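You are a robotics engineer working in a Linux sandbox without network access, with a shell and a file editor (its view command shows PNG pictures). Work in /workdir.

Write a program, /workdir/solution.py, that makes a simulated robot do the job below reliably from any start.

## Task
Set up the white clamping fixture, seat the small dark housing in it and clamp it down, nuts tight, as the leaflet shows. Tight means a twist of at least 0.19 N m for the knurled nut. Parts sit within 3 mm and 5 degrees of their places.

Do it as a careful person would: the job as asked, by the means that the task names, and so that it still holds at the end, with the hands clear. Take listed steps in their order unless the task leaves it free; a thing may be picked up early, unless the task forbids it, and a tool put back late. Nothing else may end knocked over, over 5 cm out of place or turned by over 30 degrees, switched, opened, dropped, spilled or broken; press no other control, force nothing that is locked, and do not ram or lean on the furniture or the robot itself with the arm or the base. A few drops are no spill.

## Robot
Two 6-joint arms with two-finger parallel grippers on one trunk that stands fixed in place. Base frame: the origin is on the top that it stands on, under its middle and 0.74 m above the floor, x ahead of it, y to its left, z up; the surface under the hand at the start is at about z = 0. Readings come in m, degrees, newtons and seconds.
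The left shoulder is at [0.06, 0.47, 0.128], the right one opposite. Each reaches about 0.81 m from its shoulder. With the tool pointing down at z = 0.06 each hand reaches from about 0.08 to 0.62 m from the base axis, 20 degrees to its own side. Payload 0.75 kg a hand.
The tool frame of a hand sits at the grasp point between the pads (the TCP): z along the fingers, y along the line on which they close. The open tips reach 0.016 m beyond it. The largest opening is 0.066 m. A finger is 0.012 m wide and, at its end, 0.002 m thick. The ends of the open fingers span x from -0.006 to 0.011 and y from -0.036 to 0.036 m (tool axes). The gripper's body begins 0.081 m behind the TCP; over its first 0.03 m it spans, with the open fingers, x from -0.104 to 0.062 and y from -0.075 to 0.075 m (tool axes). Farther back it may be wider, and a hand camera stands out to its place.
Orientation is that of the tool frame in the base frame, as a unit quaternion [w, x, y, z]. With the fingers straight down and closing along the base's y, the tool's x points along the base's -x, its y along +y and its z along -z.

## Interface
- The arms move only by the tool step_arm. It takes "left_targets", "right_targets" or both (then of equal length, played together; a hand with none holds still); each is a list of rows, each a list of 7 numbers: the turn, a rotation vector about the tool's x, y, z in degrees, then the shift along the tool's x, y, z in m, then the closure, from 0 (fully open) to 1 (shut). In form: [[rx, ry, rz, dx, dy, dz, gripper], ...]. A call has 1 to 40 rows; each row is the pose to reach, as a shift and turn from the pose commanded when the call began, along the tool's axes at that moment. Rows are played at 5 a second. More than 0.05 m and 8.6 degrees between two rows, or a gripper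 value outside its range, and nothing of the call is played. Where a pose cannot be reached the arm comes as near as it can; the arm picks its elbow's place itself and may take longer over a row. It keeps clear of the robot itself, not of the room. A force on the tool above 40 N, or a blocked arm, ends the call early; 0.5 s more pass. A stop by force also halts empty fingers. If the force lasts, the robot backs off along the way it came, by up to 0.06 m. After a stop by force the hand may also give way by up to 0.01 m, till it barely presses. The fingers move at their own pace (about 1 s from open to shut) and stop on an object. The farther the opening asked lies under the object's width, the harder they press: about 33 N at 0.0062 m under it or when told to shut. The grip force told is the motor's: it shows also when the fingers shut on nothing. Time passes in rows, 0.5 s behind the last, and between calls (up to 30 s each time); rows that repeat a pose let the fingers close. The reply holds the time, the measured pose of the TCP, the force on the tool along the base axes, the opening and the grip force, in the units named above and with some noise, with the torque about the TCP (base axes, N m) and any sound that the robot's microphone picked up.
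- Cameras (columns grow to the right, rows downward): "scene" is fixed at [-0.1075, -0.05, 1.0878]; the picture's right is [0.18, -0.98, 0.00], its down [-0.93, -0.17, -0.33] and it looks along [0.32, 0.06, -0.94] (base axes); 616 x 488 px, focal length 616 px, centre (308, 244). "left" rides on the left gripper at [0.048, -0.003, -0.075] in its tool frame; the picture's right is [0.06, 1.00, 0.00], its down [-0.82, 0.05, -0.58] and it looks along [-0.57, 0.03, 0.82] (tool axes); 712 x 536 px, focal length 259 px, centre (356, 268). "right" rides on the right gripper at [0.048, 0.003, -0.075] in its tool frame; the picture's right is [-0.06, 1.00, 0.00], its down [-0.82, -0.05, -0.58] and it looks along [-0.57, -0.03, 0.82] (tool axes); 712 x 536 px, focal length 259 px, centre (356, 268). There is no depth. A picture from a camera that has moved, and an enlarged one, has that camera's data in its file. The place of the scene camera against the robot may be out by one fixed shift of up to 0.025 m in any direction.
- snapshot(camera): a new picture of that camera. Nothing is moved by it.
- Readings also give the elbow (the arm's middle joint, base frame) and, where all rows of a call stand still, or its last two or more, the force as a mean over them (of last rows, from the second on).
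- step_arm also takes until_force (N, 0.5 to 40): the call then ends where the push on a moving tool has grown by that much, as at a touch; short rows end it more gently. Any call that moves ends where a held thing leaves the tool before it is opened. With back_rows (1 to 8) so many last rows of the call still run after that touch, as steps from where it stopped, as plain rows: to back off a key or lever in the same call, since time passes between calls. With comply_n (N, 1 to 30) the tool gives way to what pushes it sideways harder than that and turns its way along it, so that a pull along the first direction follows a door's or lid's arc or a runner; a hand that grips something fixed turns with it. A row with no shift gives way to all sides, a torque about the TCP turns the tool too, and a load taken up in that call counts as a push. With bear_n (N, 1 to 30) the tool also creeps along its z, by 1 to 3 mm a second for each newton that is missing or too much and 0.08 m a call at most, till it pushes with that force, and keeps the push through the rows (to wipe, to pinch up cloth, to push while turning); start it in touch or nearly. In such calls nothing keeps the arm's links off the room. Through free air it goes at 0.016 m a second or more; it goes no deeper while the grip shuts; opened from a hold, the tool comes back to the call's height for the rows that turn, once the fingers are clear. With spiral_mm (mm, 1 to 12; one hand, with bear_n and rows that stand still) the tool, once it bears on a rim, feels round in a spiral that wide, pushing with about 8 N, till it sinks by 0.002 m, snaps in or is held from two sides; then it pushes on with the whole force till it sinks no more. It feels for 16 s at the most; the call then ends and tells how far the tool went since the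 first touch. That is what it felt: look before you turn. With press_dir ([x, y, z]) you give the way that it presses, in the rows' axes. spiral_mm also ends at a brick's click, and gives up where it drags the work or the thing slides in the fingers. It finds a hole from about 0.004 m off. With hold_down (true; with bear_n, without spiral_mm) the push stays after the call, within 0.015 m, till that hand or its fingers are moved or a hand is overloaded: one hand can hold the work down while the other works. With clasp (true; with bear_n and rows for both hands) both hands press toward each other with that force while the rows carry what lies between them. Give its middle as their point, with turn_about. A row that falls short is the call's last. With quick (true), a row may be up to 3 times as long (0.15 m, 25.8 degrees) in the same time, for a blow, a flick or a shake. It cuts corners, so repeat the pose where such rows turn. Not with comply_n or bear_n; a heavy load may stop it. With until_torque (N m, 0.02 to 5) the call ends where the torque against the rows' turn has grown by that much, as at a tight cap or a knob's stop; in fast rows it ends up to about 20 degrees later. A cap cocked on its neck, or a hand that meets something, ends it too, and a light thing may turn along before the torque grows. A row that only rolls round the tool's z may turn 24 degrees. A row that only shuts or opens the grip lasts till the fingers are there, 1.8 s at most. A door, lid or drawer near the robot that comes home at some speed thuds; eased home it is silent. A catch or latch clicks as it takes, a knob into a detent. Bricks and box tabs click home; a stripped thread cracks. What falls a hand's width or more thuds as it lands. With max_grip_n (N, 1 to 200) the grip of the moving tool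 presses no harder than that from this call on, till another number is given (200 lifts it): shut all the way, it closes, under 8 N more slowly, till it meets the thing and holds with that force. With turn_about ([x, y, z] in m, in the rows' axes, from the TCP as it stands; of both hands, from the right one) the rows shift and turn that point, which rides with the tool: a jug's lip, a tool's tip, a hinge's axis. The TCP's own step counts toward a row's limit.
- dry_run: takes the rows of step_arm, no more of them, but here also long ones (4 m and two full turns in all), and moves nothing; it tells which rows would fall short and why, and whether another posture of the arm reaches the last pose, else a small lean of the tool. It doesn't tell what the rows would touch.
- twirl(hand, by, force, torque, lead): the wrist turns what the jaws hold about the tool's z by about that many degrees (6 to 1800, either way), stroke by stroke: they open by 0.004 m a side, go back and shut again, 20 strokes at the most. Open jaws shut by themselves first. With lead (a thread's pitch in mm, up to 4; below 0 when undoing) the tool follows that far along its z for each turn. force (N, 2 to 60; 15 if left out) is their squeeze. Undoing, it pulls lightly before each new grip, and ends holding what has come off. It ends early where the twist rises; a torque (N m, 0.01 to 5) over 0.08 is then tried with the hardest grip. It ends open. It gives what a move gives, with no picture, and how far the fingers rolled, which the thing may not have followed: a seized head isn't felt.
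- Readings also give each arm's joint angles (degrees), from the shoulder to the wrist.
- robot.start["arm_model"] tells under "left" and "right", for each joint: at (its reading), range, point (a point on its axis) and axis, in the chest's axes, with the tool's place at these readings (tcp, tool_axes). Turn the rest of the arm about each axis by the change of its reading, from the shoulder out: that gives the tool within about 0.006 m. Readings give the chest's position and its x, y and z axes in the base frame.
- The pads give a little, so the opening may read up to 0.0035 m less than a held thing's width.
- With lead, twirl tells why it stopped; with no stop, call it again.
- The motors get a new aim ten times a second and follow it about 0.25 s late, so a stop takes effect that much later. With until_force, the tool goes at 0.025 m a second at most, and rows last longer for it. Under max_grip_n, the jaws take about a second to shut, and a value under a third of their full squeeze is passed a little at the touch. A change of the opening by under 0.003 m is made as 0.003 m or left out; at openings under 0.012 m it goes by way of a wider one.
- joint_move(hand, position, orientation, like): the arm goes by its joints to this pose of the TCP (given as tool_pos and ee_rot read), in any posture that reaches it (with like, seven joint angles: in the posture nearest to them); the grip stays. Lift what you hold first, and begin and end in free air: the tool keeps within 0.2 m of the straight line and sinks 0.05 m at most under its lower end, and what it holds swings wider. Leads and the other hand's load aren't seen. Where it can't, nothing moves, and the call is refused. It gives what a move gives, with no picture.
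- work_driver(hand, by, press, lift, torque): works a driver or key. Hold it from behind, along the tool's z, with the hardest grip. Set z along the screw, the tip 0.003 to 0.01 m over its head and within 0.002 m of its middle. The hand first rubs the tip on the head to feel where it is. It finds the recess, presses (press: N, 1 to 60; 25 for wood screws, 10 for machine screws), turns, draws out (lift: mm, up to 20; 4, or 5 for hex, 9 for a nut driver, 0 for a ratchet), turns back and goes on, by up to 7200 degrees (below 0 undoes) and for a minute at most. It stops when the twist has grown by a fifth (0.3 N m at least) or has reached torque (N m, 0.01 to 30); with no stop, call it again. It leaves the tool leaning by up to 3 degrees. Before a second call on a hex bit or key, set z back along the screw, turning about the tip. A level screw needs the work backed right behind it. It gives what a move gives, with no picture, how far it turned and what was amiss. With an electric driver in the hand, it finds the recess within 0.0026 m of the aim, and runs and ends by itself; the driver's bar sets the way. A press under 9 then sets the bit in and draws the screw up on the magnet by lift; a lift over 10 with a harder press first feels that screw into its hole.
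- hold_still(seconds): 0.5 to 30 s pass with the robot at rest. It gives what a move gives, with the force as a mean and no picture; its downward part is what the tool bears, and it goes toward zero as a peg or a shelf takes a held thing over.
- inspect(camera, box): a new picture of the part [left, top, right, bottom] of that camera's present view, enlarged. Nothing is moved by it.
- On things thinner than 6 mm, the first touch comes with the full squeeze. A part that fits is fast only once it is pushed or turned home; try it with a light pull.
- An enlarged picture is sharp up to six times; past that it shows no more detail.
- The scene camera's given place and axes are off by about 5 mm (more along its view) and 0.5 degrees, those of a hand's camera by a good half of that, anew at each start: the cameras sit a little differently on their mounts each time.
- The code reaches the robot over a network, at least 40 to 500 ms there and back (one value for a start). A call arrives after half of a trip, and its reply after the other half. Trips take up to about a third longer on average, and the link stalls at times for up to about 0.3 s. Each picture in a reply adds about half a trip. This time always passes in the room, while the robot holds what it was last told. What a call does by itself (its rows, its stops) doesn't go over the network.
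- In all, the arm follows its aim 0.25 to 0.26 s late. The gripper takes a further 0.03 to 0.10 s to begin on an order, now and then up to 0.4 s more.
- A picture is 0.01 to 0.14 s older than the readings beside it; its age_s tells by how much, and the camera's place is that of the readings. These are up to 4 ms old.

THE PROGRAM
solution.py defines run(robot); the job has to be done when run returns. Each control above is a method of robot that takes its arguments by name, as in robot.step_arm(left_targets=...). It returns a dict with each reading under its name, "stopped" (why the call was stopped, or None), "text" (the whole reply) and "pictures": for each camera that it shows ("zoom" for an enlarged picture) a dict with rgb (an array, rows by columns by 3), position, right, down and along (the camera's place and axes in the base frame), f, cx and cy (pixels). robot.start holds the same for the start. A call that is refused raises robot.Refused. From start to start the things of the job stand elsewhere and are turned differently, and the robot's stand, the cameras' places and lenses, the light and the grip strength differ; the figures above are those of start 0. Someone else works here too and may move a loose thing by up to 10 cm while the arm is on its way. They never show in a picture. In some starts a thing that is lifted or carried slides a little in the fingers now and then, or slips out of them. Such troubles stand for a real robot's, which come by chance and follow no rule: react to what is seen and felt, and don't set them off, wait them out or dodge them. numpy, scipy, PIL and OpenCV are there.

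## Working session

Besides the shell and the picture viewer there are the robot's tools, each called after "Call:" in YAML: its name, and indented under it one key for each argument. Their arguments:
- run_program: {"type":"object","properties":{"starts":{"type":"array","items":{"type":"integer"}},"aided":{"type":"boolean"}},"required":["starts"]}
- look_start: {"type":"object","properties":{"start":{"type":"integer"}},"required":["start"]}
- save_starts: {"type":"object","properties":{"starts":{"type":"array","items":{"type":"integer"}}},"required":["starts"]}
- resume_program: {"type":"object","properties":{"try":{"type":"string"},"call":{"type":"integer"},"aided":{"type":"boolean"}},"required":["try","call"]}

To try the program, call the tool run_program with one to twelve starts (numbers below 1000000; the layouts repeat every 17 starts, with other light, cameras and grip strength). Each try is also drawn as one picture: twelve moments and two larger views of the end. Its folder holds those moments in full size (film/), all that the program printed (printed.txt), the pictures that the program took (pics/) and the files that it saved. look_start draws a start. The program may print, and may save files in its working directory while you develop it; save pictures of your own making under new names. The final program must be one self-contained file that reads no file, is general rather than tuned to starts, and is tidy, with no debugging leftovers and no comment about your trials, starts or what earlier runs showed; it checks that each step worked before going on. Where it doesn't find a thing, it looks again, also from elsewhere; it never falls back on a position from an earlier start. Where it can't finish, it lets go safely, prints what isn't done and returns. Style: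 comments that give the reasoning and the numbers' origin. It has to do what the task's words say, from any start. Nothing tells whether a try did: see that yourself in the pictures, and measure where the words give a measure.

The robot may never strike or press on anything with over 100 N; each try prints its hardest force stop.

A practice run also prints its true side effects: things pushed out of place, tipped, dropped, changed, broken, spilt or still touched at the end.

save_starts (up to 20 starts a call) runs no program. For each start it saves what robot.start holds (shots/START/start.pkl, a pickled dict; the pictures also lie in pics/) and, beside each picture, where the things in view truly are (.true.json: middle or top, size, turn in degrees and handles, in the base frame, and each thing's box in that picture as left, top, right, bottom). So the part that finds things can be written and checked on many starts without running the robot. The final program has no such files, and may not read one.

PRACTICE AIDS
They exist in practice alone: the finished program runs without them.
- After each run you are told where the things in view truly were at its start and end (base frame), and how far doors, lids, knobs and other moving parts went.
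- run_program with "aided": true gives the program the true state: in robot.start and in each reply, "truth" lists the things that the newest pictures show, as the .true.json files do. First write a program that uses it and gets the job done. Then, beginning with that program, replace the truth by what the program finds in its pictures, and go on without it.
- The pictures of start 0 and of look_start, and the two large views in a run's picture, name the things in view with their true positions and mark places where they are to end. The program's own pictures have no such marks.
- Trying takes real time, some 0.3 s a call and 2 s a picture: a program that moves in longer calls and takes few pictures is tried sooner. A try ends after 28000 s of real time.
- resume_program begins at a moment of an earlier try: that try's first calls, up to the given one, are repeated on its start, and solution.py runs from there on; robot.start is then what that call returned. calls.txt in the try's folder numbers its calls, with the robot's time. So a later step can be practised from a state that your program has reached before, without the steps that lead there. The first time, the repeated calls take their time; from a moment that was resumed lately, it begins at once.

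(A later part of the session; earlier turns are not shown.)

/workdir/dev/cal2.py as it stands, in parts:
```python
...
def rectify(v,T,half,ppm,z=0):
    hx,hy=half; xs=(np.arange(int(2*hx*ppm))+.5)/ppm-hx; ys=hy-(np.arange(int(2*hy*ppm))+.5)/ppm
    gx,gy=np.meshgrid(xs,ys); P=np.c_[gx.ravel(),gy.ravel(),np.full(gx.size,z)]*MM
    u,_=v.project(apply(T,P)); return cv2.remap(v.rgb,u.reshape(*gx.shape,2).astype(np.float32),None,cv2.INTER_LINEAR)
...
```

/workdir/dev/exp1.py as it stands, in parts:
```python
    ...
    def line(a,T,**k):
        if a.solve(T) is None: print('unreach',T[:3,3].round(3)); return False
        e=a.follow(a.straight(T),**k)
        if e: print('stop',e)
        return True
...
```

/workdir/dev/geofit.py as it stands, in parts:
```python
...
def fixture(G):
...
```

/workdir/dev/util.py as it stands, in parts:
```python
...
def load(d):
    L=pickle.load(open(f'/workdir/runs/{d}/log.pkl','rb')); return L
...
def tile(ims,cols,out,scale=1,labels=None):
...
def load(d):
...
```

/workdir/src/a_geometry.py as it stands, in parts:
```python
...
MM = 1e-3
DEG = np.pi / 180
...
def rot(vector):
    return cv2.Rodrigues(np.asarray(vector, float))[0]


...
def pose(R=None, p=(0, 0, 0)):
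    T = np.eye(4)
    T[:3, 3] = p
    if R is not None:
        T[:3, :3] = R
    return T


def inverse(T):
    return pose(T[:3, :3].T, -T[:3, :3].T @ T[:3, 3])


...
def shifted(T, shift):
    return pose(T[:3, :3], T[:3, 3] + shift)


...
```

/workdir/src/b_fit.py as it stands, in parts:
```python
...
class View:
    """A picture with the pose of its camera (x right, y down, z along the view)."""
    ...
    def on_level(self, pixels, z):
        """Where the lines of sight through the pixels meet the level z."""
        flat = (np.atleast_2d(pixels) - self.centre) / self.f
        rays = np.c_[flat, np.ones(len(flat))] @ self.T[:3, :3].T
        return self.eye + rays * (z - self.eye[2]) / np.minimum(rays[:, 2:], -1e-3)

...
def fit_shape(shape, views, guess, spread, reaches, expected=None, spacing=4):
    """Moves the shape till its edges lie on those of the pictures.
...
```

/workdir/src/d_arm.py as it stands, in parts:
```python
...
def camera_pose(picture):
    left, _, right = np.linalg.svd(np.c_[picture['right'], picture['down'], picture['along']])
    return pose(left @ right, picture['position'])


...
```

View /workdir/tmp/a.png

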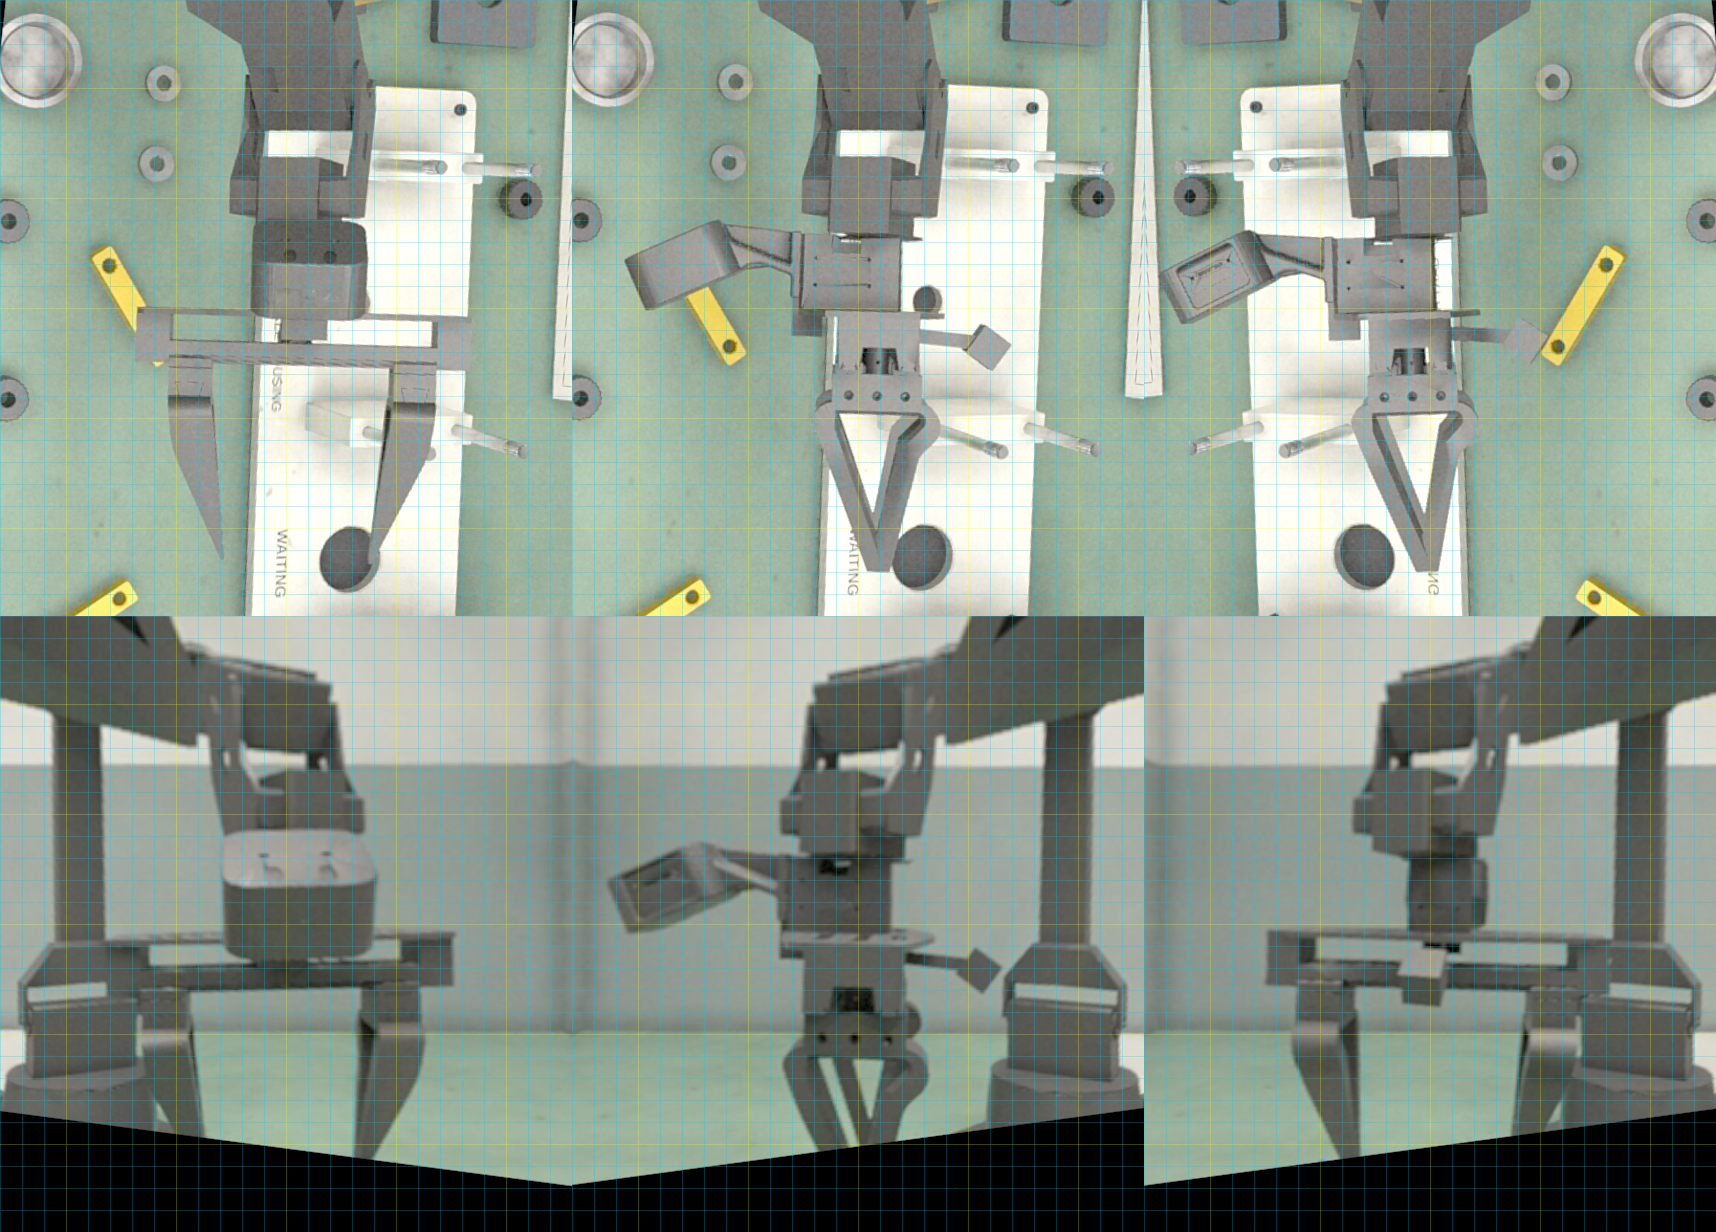

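```bash
cd /workdir; cat > dev/meas5.py <<'EOF'
from geofit import *
G=dict(px=70,pr=8,y0=-224.,y1=126.,by0=-212,by1=114,bx=58,br=3.5,bh=23,kx=40,ky=9,kz=89,sx=29,sy=78,r1=3.8,r2=4,r3=3,z1=155,z2=170.5,z3=173,hr=10.1,hx=-8,hy=-8.3,wr=20.8,wx=-5.3,wy=-168.6)
sh=fixture(G)
import json
def grid(im,half,ppm,step=50):
    im=im.copy()
    for k in range(-600,601,step):
        c=(255,255,0) if k%100==0 else (0,200,255)
        x=int(round((k+half[0])*ppm)); y=int(round((half[1]-k)*ppm)); o=im.copy()
        cv2.line(o,(x,0),(x,9999),c,1); cv2.line(o,(0,y),(9999,y),c,1); im=cv2.addWeighted(im,.7,o,.3,0)
    return im
ims=[]; V={}
for s in (5,7,12,16):
    st=pickle.load(open(f'shots/{s}/start.pkl','rb')); p=st['pictures']['scene']; v=View(p,camera_pose(p))
    T={t['name']:t for t in json.load(open(f'shots/{s}/pics/000_scene.true.json'))['things']}
    F=pose(None,np.array(T['nose pad']['centre'])+[-.08,-.257,-.024])
    f=max((fit_shape(sh,[v],shifted(F,[i,j,0]),[.01]*3+[.02]*3,(8,6,4,3,2),F) for i in (-.02,0,.02) for j in (-.02,0,.02)),key=lambda f:f.support); print(s,f.support)
    v.T=inverse(f.T)@v.T; V[s]=v
    ims.append(grid(rectify(v,pose(None,[0.05,.1,0]),(250,300),1.7,0),(250,300),1.7))
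tile(ims[:2],2,'tmp/a.png')
for s,pts in {7:[(316,0),(527,97),(395,231),(310,139)],12:[(104,12),(145,172),(355,126)],5:[(106,45),(139,146),(325,114)]}.items(): print(s,V[s].on_level(np.array(pts,float),0)/MM,V[s].eye)
pickle.dump({s:(v.T,v.f) for s,v in V.items()},open('tmp/V.pk','wb'))
# leaflet's plane: find the lean at which the pictures agree
for x0 in (.13,.14,.15,.16,.17):
  out=[]
  for lean in (10,14,18,22,26,30):
    P=pose(rot(lean*DEG*Y)@np.c_[-Y,Z,-X],[x0,.1,0])@pose(None,[0,.12,0])
    R=[rectify(V[s],P,(140,80),1).mean(2) for s in (5,7,12)]
    out.append(np.corrcoef([cv2.GaussianBlur(r,(0,0),2).ravel() for r in R])[np.triu_indices(3,1)].mean())
  print(x0,np.round(out,2))
EOF
python dev/meas5.py
```

```text
5 0.8258064516129032
7 0.8682634730538922
12 0.7705882352941177
16 0.967930029154519
7 [[545.313 698.53   -0.   ]
 [626.972  42.398   0.   ]
 [ 78.422  -0.692   0.   ]
 [138.327 308.136  -0.   ]] [-0.541 -0.367  0.933]
12 [[570.148 373.88    0.   ]
 [162.6   386.344   0.   ]
 [120.075 -41.217   0.   ]] [-0.446  0.261  1.074]
5 [[524.418 358.977   0.   ]
 [232.317 355.032   0.   ]
 [164.295 -77.111  -0.   ]] [-0.567  0.223  1.391]
0.13 [0.15 0.17 0.17 0.18 0.22 0.25]
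0.14 [0.17 0.18 0.19 0.22 0.25 0.3 ]
0.15 [0.19 0.2  0.21 0.23 0.28 0.33]
0.16 [0.18 0.19 0.22 0.27 0.32 0.36]
0.17 [0.18 0.22 0.27 0.33 0.37 0.32]
```

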